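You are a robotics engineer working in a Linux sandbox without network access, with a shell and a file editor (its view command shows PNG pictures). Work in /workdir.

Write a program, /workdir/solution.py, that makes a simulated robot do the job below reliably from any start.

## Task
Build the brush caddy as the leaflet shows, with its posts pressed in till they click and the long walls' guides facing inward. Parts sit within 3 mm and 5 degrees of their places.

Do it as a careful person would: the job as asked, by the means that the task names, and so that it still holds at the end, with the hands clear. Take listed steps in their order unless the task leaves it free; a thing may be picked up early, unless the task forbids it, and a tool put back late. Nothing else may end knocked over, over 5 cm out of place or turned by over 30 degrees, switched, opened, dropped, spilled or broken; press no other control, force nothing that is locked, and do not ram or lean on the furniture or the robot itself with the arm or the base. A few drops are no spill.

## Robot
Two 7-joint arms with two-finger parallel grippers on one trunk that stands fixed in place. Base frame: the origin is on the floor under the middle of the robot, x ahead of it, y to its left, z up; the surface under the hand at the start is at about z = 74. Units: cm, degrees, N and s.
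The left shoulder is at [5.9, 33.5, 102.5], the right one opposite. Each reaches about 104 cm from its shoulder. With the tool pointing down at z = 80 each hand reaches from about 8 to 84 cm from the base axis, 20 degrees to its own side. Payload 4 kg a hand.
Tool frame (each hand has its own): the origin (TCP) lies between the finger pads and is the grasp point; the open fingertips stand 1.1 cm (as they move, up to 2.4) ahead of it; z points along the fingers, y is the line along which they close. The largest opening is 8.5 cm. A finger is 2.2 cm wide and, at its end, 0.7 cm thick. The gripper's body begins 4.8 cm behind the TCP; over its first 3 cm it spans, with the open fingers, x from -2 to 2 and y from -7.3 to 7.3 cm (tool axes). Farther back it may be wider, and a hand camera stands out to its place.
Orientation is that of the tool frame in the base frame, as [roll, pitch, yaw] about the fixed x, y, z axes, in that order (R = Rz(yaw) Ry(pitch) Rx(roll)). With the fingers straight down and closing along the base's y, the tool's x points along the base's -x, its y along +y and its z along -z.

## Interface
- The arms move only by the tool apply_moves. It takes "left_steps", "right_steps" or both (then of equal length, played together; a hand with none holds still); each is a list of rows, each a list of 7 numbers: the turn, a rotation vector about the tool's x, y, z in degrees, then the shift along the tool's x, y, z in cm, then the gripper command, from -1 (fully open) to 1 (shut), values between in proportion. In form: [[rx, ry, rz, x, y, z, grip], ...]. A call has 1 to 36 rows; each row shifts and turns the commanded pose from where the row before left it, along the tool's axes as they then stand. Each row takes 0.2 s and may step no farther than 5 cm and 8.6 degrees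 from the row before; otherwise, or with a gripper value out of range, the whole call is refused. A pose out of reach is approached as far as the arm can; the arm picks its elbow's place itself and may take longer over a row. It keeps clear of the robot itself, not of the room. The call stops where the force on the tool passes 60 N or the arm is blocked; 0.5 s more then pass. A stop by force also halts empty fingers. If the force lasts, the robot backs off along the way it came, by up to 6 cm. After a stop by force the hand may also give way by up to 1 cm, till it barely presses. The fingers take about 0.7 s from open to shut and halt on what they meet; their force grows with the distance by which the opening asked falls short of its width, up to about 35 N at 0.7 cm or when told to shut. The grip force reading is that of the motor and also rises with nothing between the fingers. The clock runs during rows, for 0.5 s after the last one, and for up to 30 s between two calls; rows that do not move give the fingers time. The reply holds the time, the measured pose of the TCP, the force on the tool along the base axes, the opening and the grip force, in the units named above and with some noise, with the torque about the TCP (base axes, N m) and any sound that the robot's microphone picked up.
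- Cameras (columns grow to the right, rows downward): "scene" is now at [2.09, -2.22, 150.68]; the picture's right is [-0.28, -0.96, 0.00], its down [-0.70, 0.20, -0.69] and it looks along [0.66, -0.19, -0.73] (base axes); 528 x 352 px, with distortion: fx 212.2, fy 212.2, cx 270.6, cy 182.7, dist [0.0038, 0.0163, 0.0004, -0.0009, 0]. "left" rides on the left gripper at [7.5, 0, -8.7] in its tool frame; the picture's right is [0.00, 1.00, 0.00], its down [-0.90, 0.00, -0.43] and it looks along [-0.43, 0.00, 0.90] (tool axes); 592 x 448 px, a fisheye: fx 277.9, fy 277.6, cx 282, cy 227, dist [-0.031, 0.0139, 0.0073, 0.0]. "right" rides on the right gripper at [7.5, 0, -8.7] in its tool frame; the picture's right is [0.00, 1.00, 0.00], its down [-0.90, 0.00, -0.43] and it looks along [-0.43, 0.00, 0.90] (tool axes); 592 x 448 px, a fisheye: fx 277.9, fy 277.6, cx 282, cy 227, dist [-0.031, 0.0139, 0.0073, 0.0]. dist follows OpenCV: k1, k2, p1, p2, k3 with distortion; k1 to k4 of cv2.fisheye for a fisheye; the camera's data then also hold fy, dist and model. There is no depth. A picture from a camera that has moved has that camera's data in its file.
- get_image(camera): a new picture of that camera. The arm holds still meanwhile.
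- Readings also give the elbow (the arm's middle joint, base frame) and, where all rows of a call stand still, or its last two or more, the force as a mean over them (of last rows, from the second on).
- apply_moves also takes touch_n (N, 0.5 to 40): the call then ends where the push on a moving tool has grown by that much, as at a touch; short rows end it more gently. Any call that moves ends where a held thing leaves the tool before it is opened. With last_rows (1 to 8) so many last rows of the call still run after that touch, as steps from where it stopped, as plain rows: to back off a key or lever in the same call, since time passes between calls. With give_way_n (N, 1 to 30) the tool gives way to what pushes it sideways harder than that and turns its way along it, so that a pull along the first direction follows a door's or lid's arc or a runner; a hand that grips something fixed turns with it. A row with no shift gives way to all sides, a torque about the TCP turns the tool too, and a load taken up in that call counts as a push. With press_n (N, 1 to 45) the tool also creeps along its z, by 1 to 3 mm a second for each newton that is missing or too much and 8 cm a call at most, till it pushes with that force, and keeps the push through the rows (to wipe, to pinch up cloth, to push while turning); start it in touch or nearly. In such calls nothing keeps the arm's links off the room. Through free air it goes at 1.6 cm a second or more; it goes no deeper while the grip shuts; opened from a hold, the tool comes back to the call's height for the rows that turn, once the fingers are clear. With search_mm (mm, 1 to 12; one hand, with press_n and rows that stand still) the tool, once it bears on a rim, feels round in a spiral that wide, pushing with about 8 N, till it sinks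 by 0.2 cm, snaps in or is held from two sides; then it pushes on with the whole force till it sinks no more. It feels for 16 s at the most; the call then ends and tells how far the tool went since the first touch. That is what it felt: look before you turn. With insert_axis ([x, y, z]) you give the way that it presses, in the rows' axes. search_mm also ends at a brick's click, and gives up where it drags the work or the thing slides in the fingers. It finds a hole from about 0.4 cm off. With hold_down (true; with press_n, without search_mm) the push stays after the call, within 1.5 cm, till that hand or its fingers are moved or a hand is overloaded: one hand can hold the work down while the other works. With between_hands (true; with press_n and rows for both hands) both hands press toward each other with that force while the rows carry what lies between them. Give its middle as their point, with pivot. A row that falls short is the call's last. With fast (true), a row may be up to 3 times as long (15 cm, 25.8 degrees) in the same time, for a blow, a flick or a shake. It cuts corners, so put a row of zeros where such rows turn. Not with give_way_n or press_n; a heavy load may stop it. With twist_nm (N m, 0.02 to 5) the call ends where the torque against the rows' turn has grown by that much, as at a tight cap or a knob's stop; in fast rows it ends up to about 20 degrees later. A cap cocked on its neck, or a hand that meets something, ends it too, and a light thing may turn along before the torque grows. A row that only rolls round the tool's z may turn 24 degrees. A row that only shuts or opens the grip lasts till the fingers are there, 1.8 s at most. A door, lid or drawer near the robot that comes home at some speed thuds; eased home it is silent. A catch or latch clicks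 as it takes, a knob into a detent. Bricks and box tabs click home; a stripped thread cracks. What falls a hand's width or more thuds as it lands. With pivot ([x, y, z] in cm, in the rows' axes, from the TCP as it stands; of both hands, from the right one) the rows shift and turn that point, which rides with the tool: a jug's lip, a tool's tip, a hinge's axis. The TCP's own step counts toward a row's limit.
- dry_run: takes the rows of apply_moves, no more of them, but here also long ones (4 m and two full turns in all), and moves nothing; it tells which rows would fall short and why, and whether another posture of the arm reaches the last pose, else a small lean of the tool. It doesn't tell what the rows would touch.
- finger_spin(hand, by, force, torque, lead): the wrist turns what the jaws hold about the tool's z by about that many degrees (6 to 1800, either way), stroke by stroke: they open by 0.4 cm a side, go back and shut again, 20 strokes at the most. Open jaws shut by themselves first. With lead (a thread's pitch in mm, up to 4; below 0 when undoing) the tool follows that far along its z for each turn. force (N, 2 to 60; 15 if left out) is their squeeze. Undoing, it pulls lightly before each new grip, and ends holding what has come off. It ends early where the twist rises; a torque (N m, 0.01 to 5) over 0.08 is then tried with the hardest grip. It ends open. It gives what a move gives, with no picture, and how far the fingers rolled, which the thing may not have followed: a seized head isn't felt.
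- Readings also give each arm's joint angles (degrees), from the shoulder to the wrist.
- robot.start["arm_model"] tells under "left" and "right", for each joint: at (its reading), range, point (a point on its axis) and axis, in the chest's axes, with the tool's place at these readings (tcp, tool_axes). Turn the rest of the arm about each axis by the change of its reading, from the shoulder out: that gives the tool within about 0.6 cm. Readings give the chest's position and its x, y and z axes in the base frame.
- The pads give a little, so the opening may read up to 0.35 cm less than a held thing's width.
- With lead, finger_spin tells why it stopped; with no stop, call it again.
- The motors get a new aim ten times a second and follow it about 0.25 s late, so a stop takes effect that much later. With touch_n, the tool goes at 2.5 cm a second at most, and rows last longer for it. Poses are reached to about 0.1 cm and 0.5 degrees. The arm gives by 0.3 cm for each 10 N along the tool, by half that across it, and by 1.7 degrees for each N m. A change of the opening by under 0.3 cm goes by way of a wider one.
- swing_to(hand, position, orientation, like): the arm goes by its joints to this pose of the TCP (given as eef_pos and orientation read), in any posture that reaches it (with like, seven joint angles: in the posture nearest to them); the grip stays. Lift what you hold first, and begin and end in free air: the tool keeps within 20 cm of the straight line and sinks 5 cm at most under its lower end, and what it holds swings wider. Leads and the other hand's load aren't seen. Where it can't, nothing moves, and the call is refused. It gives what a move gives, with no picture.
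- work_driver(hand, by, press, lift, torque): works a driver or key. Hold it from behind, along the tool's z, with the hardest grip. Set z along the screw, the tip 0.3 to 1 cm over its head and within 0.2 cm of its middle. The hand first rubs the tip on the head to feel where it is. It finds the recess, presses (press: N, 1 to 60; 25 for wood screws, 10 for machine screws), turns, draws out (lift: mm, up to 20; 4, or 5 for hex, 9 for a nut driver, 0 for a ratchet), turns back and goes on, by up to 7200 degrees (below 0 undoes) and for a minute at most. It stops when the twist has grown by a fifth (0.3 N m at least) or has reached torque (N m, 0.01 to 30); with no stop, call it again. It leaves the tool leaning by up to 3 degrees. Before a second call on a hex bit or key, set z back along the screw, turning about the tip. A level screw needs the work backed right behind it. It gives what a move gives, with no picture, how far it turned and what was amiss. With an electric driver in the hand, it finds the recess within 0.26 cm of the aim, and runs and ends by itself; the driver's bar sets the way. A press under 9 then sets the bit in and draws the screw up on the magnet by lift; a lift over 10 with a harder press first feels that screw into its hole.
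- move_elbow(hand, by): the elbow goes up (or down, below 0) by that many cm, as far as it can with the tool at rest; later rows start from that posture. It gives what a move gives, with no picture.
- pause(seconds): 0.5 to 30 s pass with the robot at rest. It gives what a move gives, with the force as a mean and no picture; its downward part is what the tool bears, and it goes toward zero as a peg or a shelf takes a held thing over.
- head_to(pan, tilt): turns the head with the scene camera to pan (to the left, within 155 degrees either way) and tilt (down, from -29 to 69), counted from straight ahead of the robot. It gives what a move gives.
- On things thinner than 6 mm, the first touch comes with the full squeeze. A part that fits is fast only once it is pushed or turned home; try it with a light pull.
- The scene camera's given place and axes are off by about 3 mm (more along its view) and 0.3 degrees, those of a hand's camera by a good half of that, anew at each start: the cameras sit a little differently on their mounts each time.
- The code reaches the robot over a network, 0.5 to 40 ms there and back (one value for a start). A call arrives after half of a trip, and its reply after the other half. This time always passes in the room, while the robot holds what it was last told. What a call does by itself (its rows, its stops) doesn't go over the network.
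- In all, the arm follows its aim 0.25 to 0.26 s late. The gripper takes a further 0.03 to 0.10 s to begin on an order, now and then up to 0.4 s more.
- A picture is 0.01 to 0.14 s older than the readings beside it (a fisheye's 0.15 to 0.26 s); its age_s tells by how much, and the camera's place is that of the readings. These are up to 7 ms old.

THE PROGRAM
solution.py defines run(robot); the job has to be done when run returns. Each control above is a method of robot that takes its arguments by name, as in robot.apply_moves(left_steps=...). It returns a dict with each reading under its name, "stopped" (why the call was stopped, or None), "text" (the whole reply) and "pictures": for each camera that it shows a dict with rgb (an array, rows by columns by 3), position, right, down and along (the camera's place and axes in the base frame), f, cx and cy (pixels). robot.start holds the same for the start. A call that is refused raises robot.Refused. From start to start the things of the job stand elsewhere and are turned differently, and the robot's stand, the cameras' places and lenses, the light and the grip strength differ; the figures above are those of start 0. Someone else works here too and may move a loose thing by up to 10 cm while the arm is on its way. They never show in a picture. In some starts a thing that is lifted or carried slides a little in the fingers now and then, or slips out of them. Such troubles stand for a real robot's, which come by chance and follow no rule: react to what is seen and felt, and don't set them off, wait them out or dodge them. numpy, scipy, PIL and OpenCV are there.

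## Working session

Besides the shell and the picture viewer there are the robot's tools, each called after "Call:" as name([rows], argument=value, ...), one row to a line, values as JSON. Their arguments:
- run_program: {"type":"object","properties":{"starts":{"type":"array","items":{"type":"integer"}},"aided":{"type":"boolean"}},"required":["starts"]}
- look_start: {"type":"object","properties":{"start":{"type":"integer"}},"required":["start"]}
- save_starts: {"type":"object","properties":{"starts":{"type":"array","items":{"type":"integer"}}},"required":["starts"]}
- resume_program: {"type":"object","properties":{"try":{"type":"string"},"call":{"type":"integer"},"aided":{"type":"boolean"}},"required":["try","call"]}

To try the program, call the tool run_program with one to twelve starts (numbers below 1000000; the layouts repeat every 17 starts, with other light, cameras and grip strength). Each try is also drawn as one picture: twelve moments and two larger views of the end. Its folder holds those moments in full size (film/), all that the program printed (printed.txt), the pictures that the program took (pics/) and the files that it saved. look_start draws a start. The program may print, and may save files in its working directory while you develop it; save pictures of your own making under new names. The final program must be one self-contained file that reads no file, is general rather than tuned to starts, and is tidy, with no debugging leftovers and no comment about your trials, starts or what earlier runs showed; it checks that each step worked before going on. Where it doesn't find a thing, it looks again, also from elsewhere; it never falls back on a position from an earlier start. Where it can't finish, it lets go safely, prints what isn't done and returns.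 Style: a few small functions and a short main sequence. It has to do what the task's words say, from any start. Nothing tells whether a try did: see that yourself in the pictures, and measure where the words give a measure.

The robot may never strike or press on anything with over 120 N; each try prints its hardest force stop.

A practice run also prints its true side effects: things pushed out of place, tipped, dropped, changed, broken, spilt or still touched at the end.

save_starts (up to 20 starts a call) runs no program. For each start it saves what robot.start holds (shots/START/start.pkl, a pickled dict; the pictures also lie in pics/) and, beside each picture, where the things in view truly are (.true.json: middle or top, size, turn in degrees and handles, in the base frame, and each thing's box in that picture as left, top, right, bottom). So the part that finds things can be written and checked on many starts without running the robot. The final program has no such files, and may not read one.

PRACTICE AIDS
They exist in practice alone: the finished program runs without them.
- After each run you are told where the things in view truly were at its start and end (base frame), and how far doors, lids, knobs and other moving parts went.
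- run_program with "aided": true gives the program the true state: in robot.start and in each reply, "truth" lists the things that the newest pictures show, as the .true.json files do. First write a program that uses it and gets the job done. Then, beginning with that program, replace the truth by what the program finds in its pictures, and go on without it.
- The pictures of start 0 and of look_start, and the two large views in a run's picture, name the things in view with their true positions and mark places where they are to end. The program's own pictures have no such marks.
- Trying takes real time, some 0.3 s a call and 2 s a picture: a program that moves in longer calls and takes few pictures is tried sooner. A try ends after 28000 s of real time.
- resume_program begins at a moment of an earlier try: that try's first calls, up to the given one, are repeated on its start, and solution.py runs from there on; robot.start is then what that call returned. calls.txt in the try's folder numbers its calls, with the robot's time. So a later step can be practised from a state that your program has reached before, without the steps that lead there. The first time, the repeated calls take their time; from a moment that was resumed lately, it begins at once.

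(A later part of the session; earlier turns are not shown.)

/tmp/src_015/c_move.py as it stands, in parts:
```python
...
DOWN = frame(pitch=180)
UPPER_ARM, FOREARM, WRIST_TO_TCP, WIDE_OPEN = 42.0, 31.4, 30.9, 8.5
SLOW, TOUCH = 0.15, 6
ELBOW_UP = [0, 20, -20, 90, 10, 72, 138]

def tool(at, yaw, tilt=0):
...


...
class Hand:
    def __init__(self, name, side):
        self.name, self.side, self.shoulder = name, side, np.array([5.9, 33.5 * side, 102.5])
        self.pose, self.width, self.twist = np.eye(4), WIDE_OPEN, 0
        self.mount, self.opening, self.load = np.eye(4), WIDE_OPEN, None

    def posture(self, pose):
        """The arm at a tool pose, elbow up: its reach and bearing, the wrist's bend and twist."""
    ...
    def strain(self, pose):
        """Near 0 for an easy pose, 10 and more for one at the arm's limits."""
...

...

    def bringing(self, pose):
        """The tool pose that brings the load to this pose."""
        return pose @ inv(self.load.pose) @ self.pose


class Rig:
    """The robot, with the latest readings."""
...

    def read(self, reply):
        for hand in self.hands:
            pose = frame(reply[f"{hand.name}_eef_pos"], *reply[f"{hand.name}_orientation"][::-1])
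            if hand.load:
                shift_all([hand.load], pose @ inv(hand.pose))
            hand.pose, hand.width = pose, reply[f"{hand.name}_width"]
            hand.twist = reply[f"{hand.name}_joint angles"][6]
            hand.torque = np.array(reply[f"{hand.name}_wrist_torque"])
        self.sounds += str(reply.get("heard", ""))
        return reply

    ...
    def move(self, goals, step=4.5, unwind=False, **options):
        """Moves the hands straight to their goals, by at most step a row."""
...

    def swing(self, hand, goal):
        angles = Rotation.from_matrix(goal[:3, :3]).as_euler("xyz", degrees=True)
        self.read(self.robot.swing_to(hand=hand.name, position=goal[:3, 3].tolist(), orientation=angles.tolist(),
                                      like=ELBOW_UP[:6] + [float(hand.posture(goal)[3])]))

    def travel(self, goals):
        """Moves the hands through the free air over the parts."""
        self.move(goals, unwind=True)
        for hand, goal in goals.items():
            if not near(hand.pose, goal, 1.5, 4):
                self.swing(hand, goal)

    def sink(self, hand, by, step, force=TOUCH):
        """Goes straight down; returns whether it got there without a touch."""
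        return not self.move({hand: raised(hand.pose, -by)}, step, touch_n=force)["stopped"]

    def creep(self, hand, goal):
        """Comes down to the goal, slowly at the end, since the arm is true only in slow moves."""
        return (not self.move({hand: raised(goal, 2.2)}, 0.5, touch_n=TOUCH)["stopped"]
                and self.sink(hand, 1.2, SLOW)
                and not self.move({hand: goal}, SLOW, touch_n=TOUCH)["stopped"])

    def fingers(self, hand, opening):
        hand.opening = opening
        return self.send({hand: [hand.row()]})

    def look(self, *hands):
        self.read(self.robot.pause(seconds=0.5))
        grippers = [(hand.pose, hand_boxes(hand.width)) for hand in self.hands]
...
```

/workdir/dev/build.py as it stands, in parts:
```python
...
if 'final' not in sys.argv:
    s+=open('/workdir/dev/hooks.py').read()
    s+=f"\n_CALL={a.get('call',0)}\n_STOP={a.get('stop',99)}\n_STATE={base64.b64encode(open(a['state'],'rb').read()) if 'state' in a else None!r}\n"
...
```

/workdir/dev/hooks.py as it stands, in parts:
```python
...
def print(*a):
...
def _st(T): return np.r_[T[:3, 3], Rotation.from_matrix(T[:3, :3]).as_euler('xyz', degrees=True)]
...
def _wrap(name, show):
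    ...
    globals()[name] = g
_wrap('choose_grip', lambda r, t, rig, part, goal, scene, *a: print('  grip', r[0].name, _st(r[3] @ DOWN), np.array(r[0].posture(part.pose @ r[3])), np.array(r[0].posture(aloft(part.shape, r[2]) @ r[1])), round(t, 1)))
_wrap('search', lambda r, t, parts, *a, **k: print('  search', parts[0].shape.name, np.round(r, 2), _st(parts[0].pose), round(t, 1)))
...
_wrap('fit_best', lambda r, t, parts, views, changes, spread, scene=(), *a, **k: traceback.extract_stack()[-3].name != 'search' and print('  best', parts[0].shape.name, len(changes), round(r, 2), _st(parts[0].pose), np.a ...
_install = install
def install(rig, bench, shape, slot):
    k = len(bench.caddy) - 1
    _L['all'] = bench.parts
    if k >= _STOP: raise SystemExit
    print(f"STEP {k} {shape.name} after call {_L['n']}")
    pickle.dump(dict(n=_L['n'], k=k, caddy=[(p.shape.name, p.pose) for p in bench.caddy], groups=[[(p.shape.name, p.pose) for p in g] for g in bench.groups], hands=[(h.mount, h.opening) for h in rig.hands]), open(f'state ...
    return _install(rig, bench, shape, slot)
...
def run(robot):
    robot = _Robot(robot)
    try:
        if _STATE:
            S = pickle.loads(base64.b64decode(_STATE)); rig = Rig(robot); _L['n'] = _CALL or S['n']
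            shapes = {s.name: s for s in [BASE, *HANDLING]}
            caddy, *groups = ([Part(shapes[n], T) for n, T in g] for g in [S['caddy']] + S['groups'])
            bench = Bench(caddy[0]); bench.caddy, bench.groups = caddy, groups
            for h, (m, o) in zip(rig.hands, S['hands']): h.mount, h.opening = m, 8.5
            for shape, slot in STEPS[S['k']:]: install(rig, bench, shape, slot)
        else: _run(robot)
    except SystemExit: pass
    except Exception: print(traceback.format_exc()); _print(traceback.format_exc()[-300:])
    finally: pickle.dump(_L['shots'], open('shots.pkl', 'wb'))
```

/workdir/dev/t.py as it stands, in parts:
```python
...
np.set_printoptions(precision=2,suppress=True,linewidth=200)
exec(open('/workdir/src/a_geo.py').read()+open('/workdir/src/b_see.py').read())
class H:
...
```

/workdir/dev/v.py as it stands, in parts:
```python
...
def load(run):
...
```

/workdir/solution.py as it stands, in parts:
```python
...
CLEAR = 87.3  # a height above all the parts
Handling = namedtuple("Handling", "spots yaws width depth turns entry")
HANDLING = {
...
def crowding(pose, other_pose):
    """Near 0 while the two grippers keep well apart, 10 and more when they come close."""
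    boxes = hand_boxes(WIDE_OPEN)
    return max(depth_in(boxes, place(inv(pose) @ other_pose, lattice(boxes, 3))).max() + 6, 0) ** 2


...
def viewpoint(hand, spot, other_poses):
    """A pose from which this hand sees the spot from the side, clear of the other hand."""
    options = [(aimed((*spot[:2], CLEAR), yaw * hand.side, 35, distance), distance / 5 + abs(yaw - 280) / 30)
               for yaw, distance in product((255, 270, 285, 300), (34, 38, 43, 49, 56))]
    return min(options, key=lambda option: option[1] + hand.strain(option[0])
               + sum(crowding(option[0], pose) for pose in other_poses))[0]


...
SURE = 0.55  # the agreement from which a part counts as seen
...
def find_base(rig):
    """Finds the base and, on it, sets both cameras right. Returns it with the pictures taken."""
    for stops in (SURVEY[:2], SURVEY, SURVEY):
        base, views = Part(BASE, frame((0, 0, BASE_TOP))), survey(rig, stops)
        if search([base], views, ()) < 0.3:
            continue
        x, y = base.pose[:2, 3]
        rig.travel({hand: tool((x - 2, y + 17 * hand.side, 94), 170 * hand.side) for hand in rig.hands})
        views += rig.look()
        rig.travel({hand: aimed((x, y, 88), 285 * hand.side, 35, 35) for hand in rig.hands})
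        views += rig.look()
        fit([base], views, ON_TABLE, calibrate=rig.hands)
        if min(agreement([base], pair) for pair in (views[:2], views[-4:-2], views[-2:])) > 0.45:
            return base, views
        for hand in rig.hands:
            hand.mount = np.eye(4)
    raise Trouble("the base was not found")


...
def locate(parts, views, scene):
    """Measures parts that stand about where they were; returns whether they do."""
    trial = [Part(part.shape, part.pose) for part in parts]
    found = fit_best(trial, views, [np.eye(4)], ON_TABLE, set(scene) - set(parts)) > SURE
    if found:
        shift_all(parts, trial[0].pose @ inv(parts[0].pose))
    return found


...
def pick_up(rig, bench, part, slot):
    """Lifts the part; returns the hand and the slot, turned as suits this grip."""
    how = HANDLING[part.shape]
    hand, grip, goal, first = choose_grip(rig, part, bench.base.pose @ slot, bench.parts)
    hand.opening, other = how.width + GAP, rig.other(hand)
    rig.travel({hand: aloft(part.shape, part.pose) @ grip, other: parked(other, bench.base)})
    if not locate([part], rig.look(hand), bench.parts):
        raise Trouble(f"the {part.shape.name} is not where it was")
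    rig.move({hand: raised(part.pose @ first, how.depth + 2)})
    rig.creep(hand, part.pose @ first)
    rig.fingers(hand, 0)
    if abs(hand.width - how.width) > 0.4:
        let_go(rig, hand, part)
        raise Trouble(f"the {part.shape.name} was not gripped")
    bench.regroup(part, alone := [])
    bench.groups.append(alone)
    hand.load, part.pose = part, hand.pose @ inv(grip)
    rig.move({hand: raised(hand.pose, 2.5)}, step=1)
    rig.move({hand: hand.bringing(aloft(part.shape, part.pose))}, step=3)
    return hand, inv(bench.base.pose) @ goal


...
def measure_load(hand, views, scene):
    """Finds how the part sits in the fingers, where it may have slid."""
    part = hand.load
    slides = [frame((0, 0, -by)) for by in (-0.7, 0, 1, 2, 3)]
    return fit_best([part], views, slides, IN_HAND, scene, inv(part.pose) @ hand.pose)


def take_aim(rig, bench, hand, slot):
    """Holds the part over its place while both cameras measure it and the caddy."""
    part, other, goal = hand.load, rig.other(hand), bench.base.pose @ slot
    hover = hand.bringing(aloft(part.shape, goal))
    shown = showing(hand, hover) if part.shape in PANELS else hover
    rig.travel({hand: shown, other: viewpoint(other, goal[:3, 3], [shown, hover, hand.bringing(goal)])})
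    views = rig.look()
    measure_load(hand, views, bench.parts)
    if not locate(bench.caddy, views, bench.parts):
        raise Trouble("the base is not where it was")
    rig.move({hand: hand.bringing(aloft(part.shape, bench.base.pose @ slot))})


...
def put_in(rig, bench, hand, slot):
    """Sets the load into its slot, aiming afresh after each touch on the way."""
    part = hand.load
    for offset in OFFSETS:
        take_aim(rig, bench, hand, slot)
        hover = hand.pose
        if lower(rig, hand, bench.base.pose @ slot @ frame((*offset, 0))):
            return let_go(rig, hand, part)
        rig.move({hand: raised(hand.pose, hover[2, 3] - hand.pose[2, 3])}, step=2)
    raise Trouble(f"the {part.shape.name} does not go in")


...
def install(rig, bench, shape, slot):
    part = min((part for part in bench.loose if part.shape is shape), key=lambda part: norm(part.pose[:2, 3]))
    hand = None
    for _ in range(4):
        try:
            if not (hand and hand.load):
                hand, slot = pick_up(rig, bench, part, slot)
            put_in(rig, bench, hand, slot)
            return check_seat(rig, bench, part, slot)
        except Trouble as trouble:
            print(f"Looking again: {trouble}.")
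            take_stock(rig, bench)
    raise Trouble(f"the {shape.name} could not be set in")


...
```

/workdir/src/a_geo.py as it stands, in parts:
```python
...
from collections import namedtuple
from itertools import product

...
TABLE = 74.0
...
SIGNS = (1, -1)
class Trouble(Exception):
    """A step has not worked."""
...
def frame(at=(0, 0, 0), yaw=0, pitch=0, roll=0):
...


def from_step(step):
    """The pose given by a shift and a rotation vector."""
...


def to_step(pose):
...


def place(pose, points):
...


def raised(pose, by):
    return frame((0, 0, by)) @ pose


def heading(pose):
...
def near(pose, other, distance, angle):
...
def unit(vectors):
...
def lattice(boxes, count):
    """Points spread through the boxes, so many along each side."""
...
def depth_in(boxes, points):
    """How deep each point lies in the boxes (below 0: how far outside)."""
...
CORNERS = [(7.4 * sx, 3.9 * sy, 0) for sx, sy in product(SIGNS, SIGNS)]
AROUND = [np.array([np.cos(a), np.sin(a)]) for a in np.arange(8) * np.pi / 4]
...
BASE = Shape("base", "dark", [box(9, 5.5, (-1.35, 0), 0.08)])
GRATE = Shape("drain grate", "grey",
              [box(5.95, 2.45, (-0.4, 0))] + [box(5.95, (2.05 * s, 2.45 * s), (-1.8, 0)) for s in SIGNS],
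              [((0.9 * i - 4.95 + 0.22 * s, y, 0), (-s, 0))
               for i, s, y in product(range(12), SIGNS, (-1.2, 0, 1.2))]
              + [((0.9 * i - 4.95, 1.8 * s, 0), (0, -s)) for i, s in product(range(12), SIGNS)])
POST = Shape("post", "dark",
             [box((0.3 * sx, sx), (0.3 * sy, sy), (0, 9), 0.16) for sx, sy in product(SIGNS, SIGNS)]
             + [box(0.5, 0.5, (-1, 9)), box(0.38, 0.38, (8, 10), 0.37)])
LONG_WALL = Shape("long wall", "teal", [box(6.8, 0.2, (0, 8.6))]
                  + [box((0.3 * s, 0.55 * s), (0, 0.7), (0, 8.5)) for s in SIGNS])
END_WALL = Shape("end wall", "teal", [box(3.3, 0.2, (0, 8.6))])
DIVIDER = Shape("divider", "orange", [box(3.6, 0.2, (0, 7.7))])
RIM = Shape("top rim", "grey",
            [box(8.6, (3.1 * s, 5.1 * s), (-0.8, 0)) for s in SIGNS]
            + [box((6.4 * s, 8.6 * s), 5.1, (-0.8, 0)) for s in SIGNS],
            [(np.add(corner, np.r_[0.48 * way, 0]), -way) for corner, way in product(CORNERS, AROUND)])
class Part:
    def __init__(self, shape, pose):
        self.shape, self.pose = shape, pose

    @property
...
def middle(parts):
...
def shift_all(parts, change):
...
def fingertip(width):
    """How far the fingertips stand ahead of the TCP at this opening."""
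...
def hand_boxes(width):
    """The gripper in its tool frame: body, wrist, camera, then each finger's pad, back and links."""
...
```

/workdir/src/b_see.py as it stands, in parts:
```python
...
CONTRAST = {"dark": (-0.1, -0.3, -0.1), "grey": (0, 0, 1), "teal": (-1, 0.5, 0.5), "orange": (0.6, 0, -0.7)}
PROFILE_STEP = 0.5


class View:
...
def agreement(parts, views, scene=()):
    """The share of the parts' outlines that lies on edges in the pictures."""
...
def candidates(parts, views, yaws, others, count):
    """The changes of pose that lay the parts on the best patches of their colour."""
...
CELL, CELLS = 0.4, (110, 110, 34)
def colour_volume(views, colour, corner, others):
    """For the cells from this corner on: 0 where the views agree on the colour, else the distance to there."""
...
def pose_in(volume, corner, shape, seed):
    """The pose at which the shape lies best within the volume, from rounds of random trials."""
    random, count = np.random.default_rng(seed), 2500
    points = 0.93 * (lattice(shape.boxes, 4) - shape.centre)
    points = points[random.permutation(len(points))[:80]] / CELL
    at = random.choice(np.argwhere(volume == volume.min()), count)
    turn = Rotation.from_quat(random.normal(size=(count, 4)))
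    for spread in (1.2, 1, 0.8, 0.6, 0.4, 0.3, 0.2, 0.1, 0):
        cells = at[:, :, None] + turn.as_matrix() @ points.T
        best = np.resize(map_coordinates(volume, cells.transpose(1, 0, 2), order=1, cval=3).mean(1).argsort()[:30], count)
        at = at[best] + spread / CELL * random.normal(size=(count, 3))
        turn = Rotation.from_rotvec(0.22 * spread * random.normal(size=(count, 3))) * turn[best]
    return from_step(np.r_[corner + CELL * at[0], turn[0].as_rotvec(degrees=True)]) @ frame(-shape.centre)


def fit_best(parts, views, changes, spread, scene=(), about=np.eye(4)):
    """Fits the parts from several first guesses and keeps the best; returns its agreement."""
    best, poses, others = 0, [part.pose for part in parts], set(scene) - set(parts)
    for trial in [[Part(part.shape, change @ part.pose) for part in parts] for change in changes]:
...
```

View /tmp/o.png

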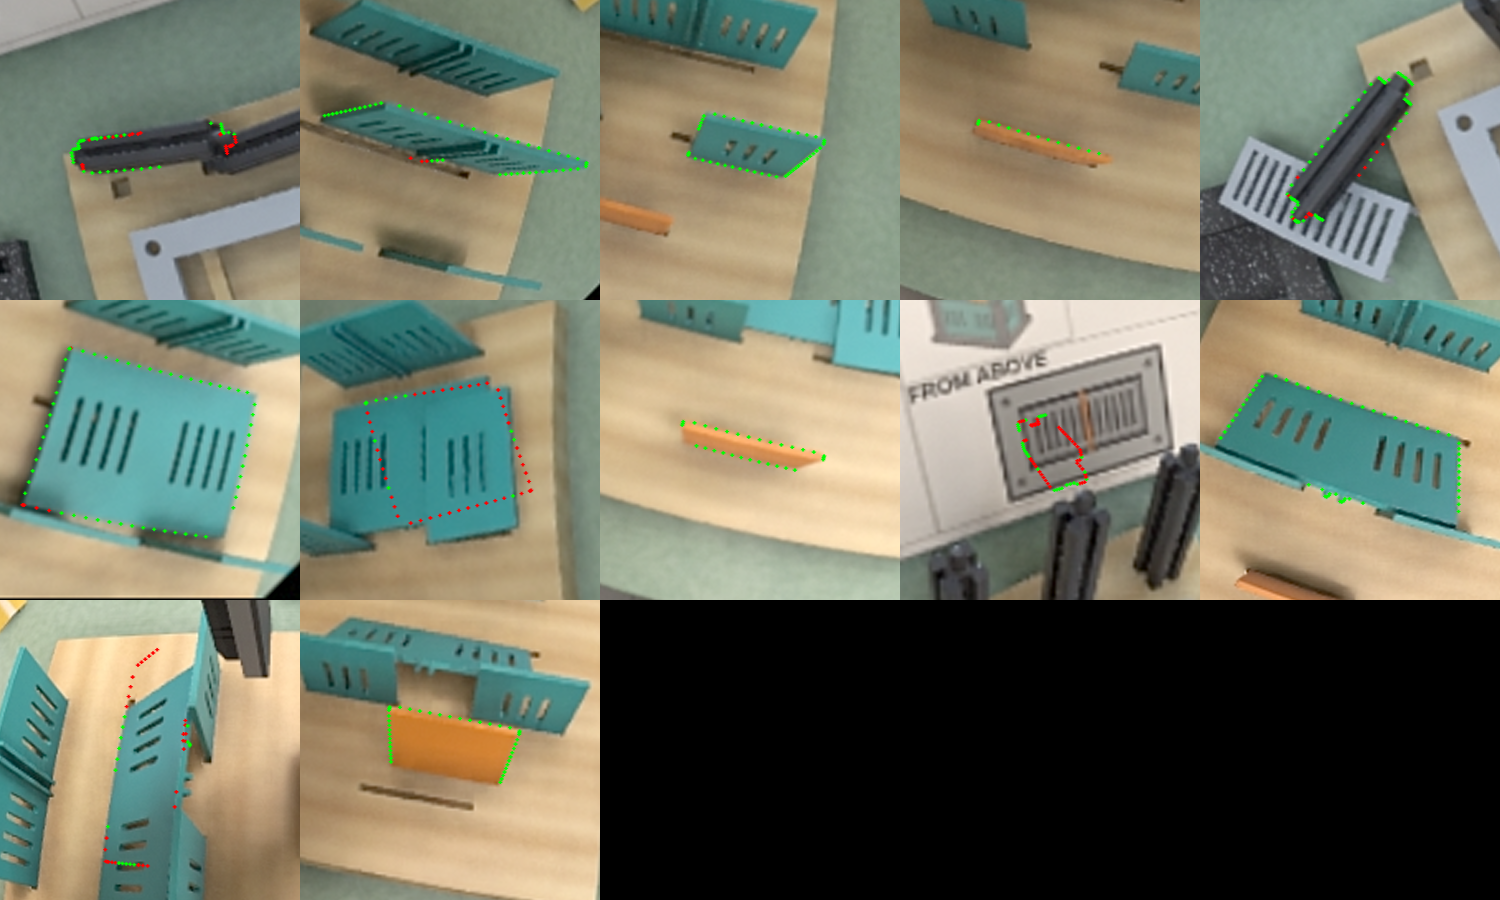

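```bash
cd /workdir && python3 - <<'E'
s=open('src/b_see.py').read()
i=s.index("def fit_best(")
s=s[:i]+'''def fit_best(parts, views, changes, spread, scene=(), about=np.eye(4), least=SURE):
    """Fits the parts from several first guesses and keeps the best, if any agrees well enough."""
    best, others = None, set(scene) - set(parts)
    for trial in [[Part(part.shape, change @ part.pose) for part in parts] for change in changes]:
        fit(trial, views, spread, others, about)
        share = agreement(trial, views, others)
        if share > least:
            best, least = trial, share + 0.01
    if best:
        shift_all(parts, best[0].pose @ inv(parts[0].pose))
    return bool(best)
'''
s=s.replace("PROFILE_STEP = 0.5\n","PROFILE_STEP = 0.5\nSURE = 0.55  # the share of its outline by which a part counts as seen\n")
s=s.replace('''        best = np.resize(map_coordinates(volume, cells.transpose(1, 0, 2), order=1, cval=3).mean(1).argsort()[:30], count)''',
'''        misfit = map_coordinates(volume, cells.transpose(1, 0, 2), order=1, cval=3).mean(1)
        best = np.resize(misfit.argsort()[:30], count)''')
open('src/b_see.py','w').write(s)

s=open('src/a_geo.py').read()
s=s.replace('''def raised(pose, by):
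    return frame((0, 0, by)) @ pose
''','''def raised(pose, by, up=(0, 0, 1)):
    return frame(np.multiply(up, by)) @ pose
''')
s=s.replace('''        self.shape, self.pose = shape, pose
''','''        self.shape, self.pose, self.found = shape, pose, False
''')
open('src/a_geo.py','w').write(s)

s=open('src/c_move.py').read()
s=s.replace("self.mount, self.opening, self.load = np.eye(4), WIDE_OPEN, None","self.mount, self.opening = np.eye(4), WIDE_OPEN\n        self.load = self.grip = self.slot = None")
s=s.replace('''    def bringing(self, pose):''','''    def holds(self):
        return self.width > 0.12 and abs(self.width - self.grip.width) < 0.45

    def bringing(self, pose):''')
s=s.replace('''    def read(self, reply):''','''    def holder(self):
        return next((hand for hand in self.hands if hand.load), None)

    def read(self, reply):''')
s=s.replace('''            hand.torque = np.array(reply[f"{hand.name}_wrist_torque"])
''','')
s=s.replace('''            for hand in self.hands:
                if hand.load and hand.width < max(HANDLING[hand.load.shape].width - 0.8, 0.12):
                    lost, hand.load = hand.load, None
                    raise Trouble(f"the {lost.shape.name} slipped out")
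''','''            hand = self.holder()
            if hand and not hand.holds():
                lost, hand.load, hand.opening = hand.load, None, WIDE_OPEN
                raise Trouble(f"the {lost.shape.name} slipped out")
''')
i=s.index("    def swing("); j=s.index("    def fingers(")
s=s[:i]+'''    def swing(self, hand, goal):
        """Goes by the joints, in the posture with the elbow up; stays put if there is no way."""
        angles = Rotation.from_matrix(goal[:3, :3]).as_euler("xyz", degrees=True)
        with suppress(self.robot.Refused):
            self.read(self.robot.swing_to(hand=hand.name, position=goal[:3, 3].tolist(), orientation=angles.tolist(),
                                          like=ELBOW_UP + [float(hand.posture(goal)[3])]))

    def travel(self, goals):
        """Moves the hands through the free air over the parts."""
        self.move(goals, unwind=True)
        for hand, goal in goals.items():
            if not near(hand.pose, goal, 1.5, 4):
                self.swing(hand, goal)

    def feel(self, hand, goal, step, force=TOUCH):
        """Moves straight to the goal; returns whether it got there without a touch."""
        return not self.move({hand: goal}, step, touch_n=force)["stopped"] and near(hand.pose, goal, 1, 3)

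    def sink(self, hand, by, step, force=TOUCH):
        return self.feel(hand, raised(hand.pose, -by), step, force)

    def creep(self, hand, goal, up=(0, 0, 1)):
        """Comes down to the goal, slowly at the end, since the arm is true only in slow moves."""
        return (self.feel(hand, raised(goal, 2.2, up), 0.5)
                and self.feel(hand, raised(hand.pose, -1.2, up), SLOW)
                and self.feel(hand, goal, SLOW))

'''+s[j:]
s=s.replace("ELBOW_UP = [0, 20, -20, 90, 10, 72, 138]","ELBOW_UP = [0, 20, -20, 90, 10, 72]")
open('src/c_move.py','w').write(s)
s=open('src/a_geo.py').read()
s=s.replace("from itertools import product","from contextlib import suppress\nfrom itertools import product")
open('src/a_geo.py','w').write(s)
E
cat > src/d_job.py <<'E'


# ---------------------------------------------------------------- choosing grips and viewpoints

CLEAR = 87.3  # a height above all the parts
GAP = 1.7  # how much wider than a part the fingers open
TILTS = (0, 12, -12, 24, -24, 34, -34)
PANELS = (LONG_WALL, END_WALL, DIVIDER)

# Where and how deep a part is gripped, how it may be turned in its slot, and how high it enters.
Handling = namedtuple("Handling", "spots yaws width depth turns entry")
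HANDLING = {
    GRATE: Handling([(x, 0, 0) for x in (0, -2, 2, -4, 4)], (0, 180), 4.9, 1.2, (0, 180), 1.0),
    POST: Handling([(0, 0, 9)], (0, 90, 180, 270), 2.0, 3.6, (0, 90, 180, 270), 1.0),
    LONG_WALL: Handling([(0, 0.25, 8.6)], (0, 180), 0.9, 3.4, (0,), 9.0),
    END_WALL: Handling([(0, 0, 8.6)], (0, 180), 0.4, 3.4, (0, 180), 9.0),
    DIVIDER: Handling([(0, 0, 7.7)], (0, 180), 0.4, 3.4, (0, 180), 7.8),
    RIM: Handling([(2 * sx, 4.1 * sy, 0) for sx, sy in product(SIGNS, SIGNS)], (0, 180), 2.0, 1.3, (0, 180), 1.0)}

# Where a fallen part can be pinched: the spot, the axis along which the fingers close, the width.
PINCHES = {
    GRATE: [((4 * s, 0, -0.9), 1, 4.9) for s in SIGNS] + [((4, 1.8 * s, -0.9), 2, 1.8) for s in SIGNS],
    POST: [((0, 0, 2.5), axis, 2.0) for axis in (0, 1)],
    LONG_WALL: [((0, 0.45, 2), 0, 1.1)] + [((5.5 * s, 0, 3), 1, 0.4) for s in SIGNS],
    END_WALL: [((0, 0, 2), 0, 6.6)] + [((2 * s, 0, 2), 1, 0.4) for s in SIGNS],
    DIVIDER: [((0, 0, 1.7), 0, 7.2)] + [((2.3 * s, 0, 1.7), 1, 0.4) for s in SIGNS],
    RIM: [(spot, 2, 0.8) for s in SIGNS for spot in ((0, 4.1 * s, -0.4), (7.5 * s, 0, -0.4))]}

# The tool's pose relative to the part as the fingers close and as they hold it, and its way back (tool axes).
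Grip = namedtuple("Grip", "closing holding back width effort")


def grips(shape):
    """The ways to hold a part from above, for setting it in."""
    how = HANDLING[shape]
    rolls = (0, 10, -10, 20, -20) if shape is GRATE else (0,)
    for spot, roll, yaw, tilt in product(how.spots, rolls, how.yaws, TILTS):
        centre = raised(frame(spot), abs(tilt) / 60 - how.depth / 2 - max(abs(roll) - 10, 0) / 12)
        pose = tool((0, 0, 0), yaw, tilt) @ frame((0, 0, how.depth / 2 - fingertip(how.width)))
        yield Grip(centre @ frame(roll=roll) @ pose, centre @ pose, pose[2, :3], how.width,
                   (tilt / 15) ** 2 + (roll / 8) ** 2 + abs(spot[0]) / 2)


def pinches(part):
    """The ways to pinch a fallen part from above, leaving its top free for the other hand."""
    up = part.pose[2, :3]
    for (spot, axis, width), sign, tilt in product(PINCHES[part.shape], SIGNS, TILTS):
        if abs(up[axis]) < 0.75:
            y, pose = sign * np.eye(3)[axis], frame(spot)
            x = unit(np.cross(up, y))
            pose[:3, :3] = np.transpose([x, y, np.cross(x, y)])
            pose = pose @ frame(pitch=tilt) @ frame((0, 0, 0.8 - fingertip(width)))
            yield Grip(pose, pose, np.array([0, 0, -1]), width, (tilt / 10) ** 2 + 20 * up[axis] ** 2 + x[2] - up @ spot)


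def aloft(shape, pose):
    """The pose straight above this one at which the part clears all others."""
    return raised(pose, CLEAR - Part(shape, pose).corners[:, 2].min())


def obstacles(scene, part):
    return np.vstack([place(other.pose, other.shape.edges[:, :3]) for other in scene if other is not part])


def clash(pose, grip, points):
    """Near 0 if the gripper comes to this pose well clear of the points, 10 and more if it meets them."""
    points = place(inv(pose), points[norm(points - pose[:3, 3], axis=1) < 20])
    boxes = hand_boxes(min(grip.width + GAP, WIDE_OPEN))
    depth = max(depth_in(boxes, points - by * grip.back).max(initial=-9) for by in (0, 2, 4))
    return 30 * max(depth + 0.6, 0) ** 2


def taking(hand, part, grip, points):
    """How hard it is for the hand to take the part with this grip."""
    pose, above = part.pose @ grip.closing, aloft(part.shape, part.pose) @ grip.closing
    return grip.effort + hand.strain(pose) + hand.strain(above) / 2 + clash(pose, grip, points)


def setting(hand, shape, grip, goal, points):
    """How hard it is to set a part in with this grip, and the turn in its slot that makes it easiest."""
    def cost(pose):
        above = aloft(shape, pose) @ grip.holding
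        return hand.strain(pose @ grip.holding) + hand.strain(above) + clash(pose @ grip.holding, grip, points)

    return min((cost(goal @ frame(yaw=turn)), turn) for turn in HANDLING[shape].turns)


def choose_grip(options, part, goal, points):
    """Of the options (cost, hand, grip), the hand and grip that suit the goal best, and the turn there."""
    best, choice = np.inf, None
    for cost, hand, grip in sorted(options, key=lambda option: option[0]):
        if cost < best:
            more, turn = setting(hand, part.shape, grip, goal, points)
            if cost + more < best:
                best, choice = cost + more, (hand, grip, frame(yaw=turn))
    return choice


def meeting(giver, taker, grip):
    """The pose of the giver's load at which the other hand can best take it with this grip."""
    def cost(hand, pose):
        wrist = place(pose, (0, 0, -WRIST_TO_TCP))
        return hand.strain(pose) + (max(118 - wrist[2], 0) / 8) ** 2 + (max(18 - hand.side * wrist[1], 0) / 6) ** 2

    turns = Rotation.from_quat(np.random.default_rng(0).normal(size=(3000, 4))).as_rotvec(degrees=True)
    poses = [from_step(np.r_[52, 0, 99, turn]) @ frame(-giver.load.shape.centre) for turn in turns]
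    return min(poses, key=lambda pose: cost(giver, giver.bringing(pose)) + cost(taker, pose @ grip.holding))


def crowding(pose, other_pose):
    """Near 0 while the two grippers keep well apart, 10 and more when they come close."""
    boxes = hand_boxes(WIDE_OPEN)
    return max(depth_in(boxes, place(inv(pose) @ other_pose, lattice(boxes, 3))).max() + 6, 0) ** 2


def viewpoint(hand, spot, other_poses):
    """A pose from which this hand sees the spot from the side, clear of the other hand."""
    options = [(aimed((*spot[:2], CLEAR), yaw * hand.side, 35, distance), distance / 5 + abs(yaw - 280) / 30)
               for yaw, distance in product((255, 270, 285, 300), (34, 38, 43, 49, 56))]
    return min(options, key=lambda option: option[1] + hand.strain(option[0])
               + sum(crowding(option[0], pose) for pose in other_poses))[0]


def showing(hand, hover):
    """The pose near hover that turns a held panel's face to the other hand."""
    corners, twist = place(inv(hand.pose), hand.load.corners), hand.posture(hover)[3]
    poses = [hover @ frame(yaw=turn) for turn in (0, 25, -25, 50, -50, 75, -75)]
    poses = [raised(pose, CLEAR - place(pose, corners)[:, 2].min()) for pose in poses]
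    return min(poses, key=lambda pose: hand.strain(pose) + 6 * max(0.85 - abs(pose[1, 1]), 0)
               + ((hand.posture(pose)[3] - twist) / 85) ** 2)


def parked(hand, spot):
    """A pose at the hand's own side, well away from the other hand at the spot."""
    y = hand.side * np.clip(hand.side * spot[1] + 35, 25, 65)
    return tool((45, y, 108), 285 * hand.side, 20)


# ---------------------------------------------------------------- finding the parts

BASE_TOP = 75.55
SURVEY = [((45, 22, 105), 15), ((62, 28, 103), 25), ((56, 42, 103), 25)]

# How far a first guess may be off, along and about three axes.
ON_TABLE = (0.5, 0.5, 0.002, 0.002, 0.002, 2)
LEANING = (0.7, 0.5, 0.6, 4, 5, 4)
FALLEN = (0.8, 0.8, 0.8, 6, 6, 6)
IN_HAND = (0.3, 0.05, 0.4, 1, 2.5, 0.3)
IN_PLACE = (0.15, 0.15, 0.3, 1, 1, 1)


class Bench:
    """What stands on the table: the caddy as far as it is built, and the loose parts in their groups."""

    def __init__(self, base):
        self.base, self.caddy = base, [base]
        self.groups = [[Part(RIM, frame((0, 0, 77.4)))],
                       [Part(POST, frame((0, 6 * i, 75.6))) for i in range(4)],
                       [Part(LONG_WALL, frame((x, 0, 74.6), 90)) for x in (0, 5.5)]
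                       + [Part(END_WALL, frame((-5.95, 5.8 * s, 74.6), 90)) for s in SIGNS],
                       [Part(DIVIDER, frame((0, 0, 74.6)))],
                       [Part(GRATE, frame((0, 0, 76.6)))]]

    def scene(self):
        """All the parts whose place is known."""
        return [part for parts in [self.caddy] + self.groups for part in parts if part.found]

    def single_out(self, shape):
        """The nearest loose part of this shape, which from now on is a group of its own."""
        part = min((part for parts in self.groups for part in parts if part.shape is shape),
                   key=lambda part: norm(part.pose[:2, 3]))
        self.groups = [[other for other in parts if other is not part] for parts in self.groups if parts != [part]]
        self.groups.append([part])
        return part

    def add_to_caddy(self, part, slot):
        self.groups.remove([part])
        self.caddy.append(part)
        part.pose = self.base.pose @ slot


def locate(parts, views, scene):
    """Measures parts that stand about where they were; returns whether they do."""
    level = inv(parts[0].pose) @ frame(middle(parts))
    return fit_best(parts, views, [np.eye(4)], ON_TABLE, scene, level)


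def search(parts, views, scene, least=SURE):
    """Looks all over the table for parts that stand together; returns whether they were found."""
    others, turn = set(scene) - set(parts), 90 if len({part.shape for part in parts}) == 1 else 180
    changes = candidates(parts, views, np.arange(-turn, turn, 3), others, 3)
    if parts[0].shape is not GRATE:
        return fit_best(parts, views, changes, ON_TABLE, others, least=least)
    flat = frame((*parts[0].pose[:2, 3], 76.6), heading(parts[0].pose))
    changes = [change @ flat @ frame((x, 0, 0), roll=roll) @ inv(parts[0].pose)
               for change, x, roll in product(changes, (-0.6, 0.6), (-17, 0, 17))]
    return fit_best(parts, views, changes, LEANING, others)


def search_near(part, views, scene):
    """Looks for a part near its last place, however it lies; returns whether it was found."""
    last, centre = part.pose, frame(part.shape.centre)
    corner = np.r_[last[:2, 3] - CELL * CELLS[0] / 2, TABLE]
    volume = colour_volume(views, part.shape.colour, corner, set(scene) - {part})
    guesses = [last] + [pose_in(volume, corner, part.shape, seed) for seed in range(6)]
    if not fit_best([part], views, [guess @ inv(last) for guess in guesses], FALLEN, scene, centre, 0.35):
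        return False

    def tumble(pose):
        """Parts fall on their foot and topple, which tells ends apart that look alike."""
        return norm(pose[:3, 3] - (*last[:2, 3], TABLE)) + norm(to_step(inv(last) @ pose)[3:]) / 20

    flips = [part.pose @ centre @ frame((0, 0, 0), *angles) @ inv(centre)
             for angles in [(0, 0, 0), *180 * np.eye(3)]]
    changes, part.pose = [pose @ inv(last) for pose in sorted(flips, key=tumble)], last
    return fit_best([part], views, changes, np.divide(FALLEN, 2), scene, centre)


def survey(rig, stops):
    views = []
    for (x, y, z), yaw in stops:
        rig.travel({hand: tool((x, y * hand.side, z), yaw * hand.side, 5) for hand in rig.hands})
        views += rig.look()
    return views


def look_round(rig, spot):
    """Pictures of the spot from all the sides that the nearer hand reaches."""
    spot = np.clip(spot, (35, -55, 78), (75, 55, 78))
    hand, views = rig.hands[int(spot[1] < 0)], []
    for pose in sorted((aimed(spot, yaw, 8, 30) for yaw in range(0, 360, 60)), key=lambda pose: hand.posture(pose)[3]):
        if hand.strain(pose) < 8:
            rig.travel({hand: pose, rig.other(hand): parked(rig.other(hand), spot)})
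            views += rig.look(hand)
    return views


def find_base(rig):
    """Finds the base and, on it, sets both cameras right. Returns it with the pictures taken."""
    for stops in (SURVEY[:2], SURVEY, SURVEY):
        base, views = Part(BASE, frame((0, 0, BASE_TOP))), survey(rig, stops)
        if not search([base], views, (), 0.3):
            continue
        x, y = base.pose[:2, 3]
        rig.travel({hand: tool((x - 2, y + 17 * hand.side, 94), 170 * hand.side) for hand in rig.hands})
        views += rig.look()
        rig.travel({hand: aimed((x, y, 88), 285 * hand.side, 35, 35) for hand in rig.hands})
        views += rig.look()
        fit([base], views, ON_TABLE, calibrate=rig.hands)
        if min(agreement([base], pair) for pair in (views[:2], views[-4:-2], views[-2:])) > 0.45:
            return base, views
        for hand in rig.hands:
            hand.mount = np.eye(4)
    raise Trouble("the base was not found")


def take_stock(rig, bench, views):
    """Finds the caddy and each group of loose parts in the views, where they were or elsewhere."""
    held = [[hand.load] for hand in rig.hands]
    missing = [parts for parts in [bench.caddy] + bench.groups if parts not in held]
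    for find in (locate, search):
        for parts in missing:
            found = find(parts, views, bench.scene())
            for part in parts:
                part.found = found
        missing = [parts for parts in missing if not parts[0].found]


def look_again(rig, bench, part):
    """Looks over the whole table, and closely at the part unless it is held. Returns the pictures."""
    views = survey(rig, SURVEY)
    take_stock(rig, bench, views)
    if not rig.holder():
        views += look_round(rig, part.pose[:3, 3])
        part.found = search_near(part, views, bench.scene()) or part.found
    for missing in (bench.base, part):
        if not missing.found:
            raise Trouble(f"the {missing.shape.name} was not found")
    return views


def measure_load(hand, views, scene):
    """Finds how the part sits in the fingers, where it may have slid."""
    part, slides = hand.load, [frame((0, 0, -by)) for by in (0, -0.7, 1, 2, 3)]
    return any(fit_best([part], views, slides, np.multiply(IN_HAND, wider), scene, inv(part.pose) @ hand.pose, least)
               for wider, least in ((1, SURE), (4, SURE), (1, 0.4)))


# ---------------------------------------------------------------- the job

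STEPS = ([(GRATE, frame((0, 0, 0.8)))]
         + [(POST, frame(corner)) for corner in CORNERS]
         + [(LONG_WALL, frame((0, -3.9 * s, 0), 90 - 90 * s)) for s in SIGNS]
         + [(END_WALL, frame((7.4 * s, 0, 0), 90)) for s in SIGNS]
         + [(DIVIDER, frame((0, 0, 0.8), 90)), (RIM, frame((0, 0, 9.8)))])
OFFSETS = [(0, 0), (0, 0)] + [0.15 * AROUND[3 * i % 8] for i in range(8)]


def grasp(rig, hand, part, grip):
    """Closes the fingers on the part, which then rides with this hand alone."""
    goal, hand.grip = part.pose @ grip.closing, grip
    up = goal[:3, :3] @ grip.back
    rig.move({hand: raised(goal, 5.5, up)}, step=3)
    rig.creep(hand, goal, up)
    rig.fingers(hand, 0)
    if not hand.holds():
        let_go(rig, hand)
        raise Trouble(f"the {part.shape.name} was not gripped")
    part.pose = hand.pose @ frame(place(inv(hand.pose), goal[:3, 3]) * (1, 0, 1)) @ inv(grip.holding)
    hand.load, rig.other(hand).load = part, None


def let_go(rig, hand):
    """Opens the fingers and draws them back, clear of all parts."""
    hand.load = None
    rig.fingers(hand, min(hand.grip.width + GAP, WIDE_OPEN))
    rig.move({hand: hand.pose @ frame(4.6 * hand.grip.back)}, step=1.5)
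    hand.opening = WIDE_OPEN
    rig.move({hand: hand.pose @ frame(8 * hand.grip.back)}, step=3)


def pick_up(rig, bench, part, slot):
    """Lifts the part: ready for its slot if it is upright enough, else in a pinch."""
    points, goal, fallen = obstacles(bench.scene(), part), bench.base.pose @ slot, part.pose[2, 2] < 0.57
    options = [(taking(hand, part, grip, points) + max(-hand.side * (part.pose - goal)[1, 3], 0) / 5, hand, grip)
               for hand, grip in product(rig.hands, pinches(part) if fallen else grips(part.shape))]
    if fallen:
        (_, hand, grip), turn = min(options, key=lambda option: option[0]), None
    else:
        hand, grip, turn = choose_grip(options, part, goal, points)
    hand.opening, hand.slot = min(grip.width + GAP, WIDE_OPEN), None if fallen else slot @ turn
    rig.travel({hand: aloft(part.shape, part.pose) @ grip.closing,
                rig.other(hand): parked(rig.other(hand), part.pose[:3, 3])})
    if not locate([part], rig.look(hand), bench.scene()):
        raise Trouble(f"the {part.shape.name} is not where it was")
    grasp(rig, hand, part, grip)
    rig.move({hand: raised(hand.pose, 2.5)}, step=1)
    rig.move({hand: hand.bringing(raised(aloft(part.shape, part.pose), 6 * fallen))}, step=3)


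def hand_over(rig, bench, giver, slot):
    """Passes a pinched part to the other hand, which takes it ready for its slot."""
    part, taker = giver.load, rig.other(giver)
    gripper = place(giver.pose, lattice(hand_boxes(giver.width + GAP), 5))
    options = [(grip.effort + clash(part.pose @ grip.closing, grip, gripper), taker, grip) for grip in grips(part.shape)]
    _, grip, turn = choose_grip(options, part, bench.base.pose @ slot, obstacles(bench.scene(), part))
    pose = meeting(giver, taker, grip)
    taker.opening, taker.slot = grip.width + GAP, slot @ turn
    rig.travel({giver: giver.bringing(pose), taker: pose @ grip.closing @ frame(14 * grip.back)})
    measure_load(giver, rig.look(), bench.scene())
    grasp(rig, taker, part, grip)
    let_go(rig, giver)


def take_aim(rig, bench, hand):
    """Holds the part over its slot while both cameras measure it and the caddy."""
    part, other, goal = hand.load, rig.other(hand), bench.base.pose @ hand.slot
    hover = hand.bringing(aloft(part.shape, goal))
    shown = showing(hand, hover) if part.shape in PANELS else hover
    rig.travel({hand: shown, other: viewpoint(other, goal[:3, 3], [shown, hover, hand.bringing(goal)])})
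    views = rig.look()
    measure_load(hand, views, bench.scene())
    if not locate(bench.caddy, views, bench.scene()):
        raise Trouble("the base is not where it was")
    rig.move({hand: hand.bringing(aloft(part.shape, bench.base.pose @ hand.slot))})


def lower(rig, hand, goal):
    """Lowers the load into its place, a post till it clicks; returns whether it went in."""
    part, entry = hand.load, HANDLING[hand.load.shape].entry
    rig.sounds = ""
    free = rig.creep(hand, hand.bringing(raised(goal, entry + 0.3)))
    free = free and rig.sink(hand, 1.1 if part.shape is POST else 1.4, SLOW)
    if free and entry > 2:
        rig.sink(hand, part.pose[2, 3] - goal[2, 3] + 0.4, 0.4)
    print("down", to_step(inv(goal) @ part.pose))
    inside = part.pose[2, 3] - goal[2, 3] < 0.7
    if part.shape is not POST:
        return inside or place(hand.pose, lattice(hand_boxes(hand.width), 2))[:, 2].min() < BASE_TOP + 0.2
    for force in (10, 25):
        if inside and (force < 20 or "snap" not in rig.sounds):
            rig.sink(hand, 1.3, SLOW, force)
    return "snap" in rig.sounds


def put_in(rig, bench, hand):
    """Sets the load into its slot, aiming afresh after each touch on the way."""
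    for offset in OFFSETS:
        take_aim(rig, bench, hand)
        height = hand.pose[2, 3]
        if lower(rig, hand, bench.base.pose @ hand.slot @ frame((*offset, 0))):
            return let_go(rig, hand)
        rig.move({hand: raised(hand.pose, height - hand.pose[2, 3])}, step=2)
    raise Trouble(f"the {hand.load.shape.name} does not go in")


def seated(rig, bench, part, slot, views):
    """Whether the part is home: a post by its click, any other part as the pictures show it."""
    if rig.holder() or part.shape is POST:
        return not rig.holder() and rig.sounds.rfind("snap") > rig.sounds.rfind("pop")
    locate(bench.caddy, views, bench.scene())
    seen = Part(part.shape, bench.base.pose @ slot)
    shown = fit_best([seen], views, [np.eye(4), frame((0, 0, 0.8))], IN_PLACE, set(bench.scene()) - {part})
    print("placed", shown, to_step(inv(bench.base.pose @ slot) @ seen.pose))
    return (shown and near(seen.pose, bench.base.pose @ slot, 0.35, 4)
            and norm(seen.corners.mean(0) - part.corners.mean(0)) < 2.5)


def attempt(rig, bench, part, slot, again):
    """One try at a part, from wherever it now is; returns whether it is home."""
    if again and seated(rig, bench, part, slot, look_again(rig, bench, part)):
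        return True
    if not rig.holder():
        pick_up(rig, bench, part, slot)
    if rig.holder().slot is None:
        hand_over(rig, bench, rig.holder(), slot)
    put_in(rig, bench, rig.holder())
    return seated(rig, bench, part, slot, [] if part.shape is POST else rig.look())


def put_back(rig, hand, pose):
    with suppress(Trouble):
        rig.travel({hand: hand.bringing(aloft(hand.load.shape, pose))})
        rig.creep(hand, hand.bringing(pose))
    let_go(rig, hand)


def install(rig, bench, shape, slot):
    part = bench.single_out(shape)
    origin, rig.sounds = part.pose, ""
    for count in range(6):
        try:
            if attempt(rig, bench, part, slot, count > 0 or not part.found):
                return bench.add_to_caddy(part, slot)
        except Trouble as trouble:
            print(f"Looking again, since {trouble}.")
    if rig.holder():
        put_back(rig, rig.holder(), origin)
    raise Trouble(f"the {shape.name} could not be set in")


def run(robot):
    rig = Rig(robot)
    for hand in rig.hands:
        (x, y, z), yaw = SURVEY[0]
        rig.swing(hand, tool((x, y * hand.side, z), yaw * hand.side, 5))
    base, views = find_base(rig)
    bench = Bench(base)
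    take_stock(rig, bench, views)
    for shape, slot in STEPS:
        install(rig, bench, shape, slot)
    rig.travel({hand: parked(hand, base.pose[:3, 3]) for hand in rig.hands})
E
python3 - <<'E'
h=open('/workdir/dev/hooks.py').read()
i=h.index("_wrap('choose_grip'"); j=h.index("_install = install")
h=h[:i]+'''_wrap('search', lambda r, t, parts, *a, **k: print('  search', parts[0].shape.name, len(parts), r, _st(parts[0].pose), round(t, 1)))
_wrap('search_near', lambda r, t, part, views, scene: print('  near', part.shape.name, r, round(agreement([part], views, scene), 2), _st(part.pose), round(t, 1)))
_grasp = grasp
def grasp(rig, hand, part, grip):
    print('  grip', hand.name, _st(grip.closing @ DOWN), grip.width, np.array(hand.posture(part.pose @ grip.closing)))
    return _grasp(rig, hand, part, grip)
_fit = fit
def fit(parts, views, spread, scene=(), about=np.eye(4), calibrate=()):
    before = parts[0].pose
    _fit(parts, views, spread, scene, about, calibrate)
    if traceback.extract_stack()[-2].name != 'fit_best':
        print('  fit', parts[0].shape.name, len(parts), _st(parts[0].pose), 'moved', to_step(inv(before) @ parts[0].pose), np.array([agreement(parts, [v], scene) for v in views]))
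_wrap('fit_best', lambda r, t, parts, views, changes, spread, scene=(), *a, **k: not traceback.extract_stack()[-3].name.startswith('search') and parts[0].pose[0, 3] > 20 and print('  best', parts[0].shape.name, len(changes), r, round(agreement(parts, views, scene), 2), _st(parts[0].pose), np.array([agreement(parts, [v], scene) for v in views[:2]]), round(t, 1)))
_DROPS = {}
_pick_up = pick_up
def pick_up(rig, bench, part, slot):
    _pick_up(rig, bench, part, slot)
    d = _DROPS.pop(len(bench.caddy) - 1, None)
    if d is not None:
        hand = rig.holder()
        rig.move({hand: hand.bringing(frame((d[0], d[1], 0)) @ part.pose @ frame((0, 0, 0), *d[2:]))})
        print('DROP', _st(part.pose))
        rig.fingers(hand, hand.grip.width + 1)
'''+h[j:]
h=h.replace("_L['all'] = bench.parts","_L['all'] = [p for g in [bench.caddy] + bench.groups for p in g]")
h=h.replace("            for h, (m, o) in zip","            for p in caddy + sum(groups, []): p.found = True\n            for h, (m, o) in zip")
open('/workdir/dev/hooks.py','w').write(h)
E
python3 dev/build.py; grep -E "w0\.[0-9]" runs/015_start7/log.txt | grep -oE "w0\.[0-9]+" | sort | uniq -c
```

```text
1141 lines
     10 w0.39
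     20 w0.4
     10 w0.89
     10 w0.91
```

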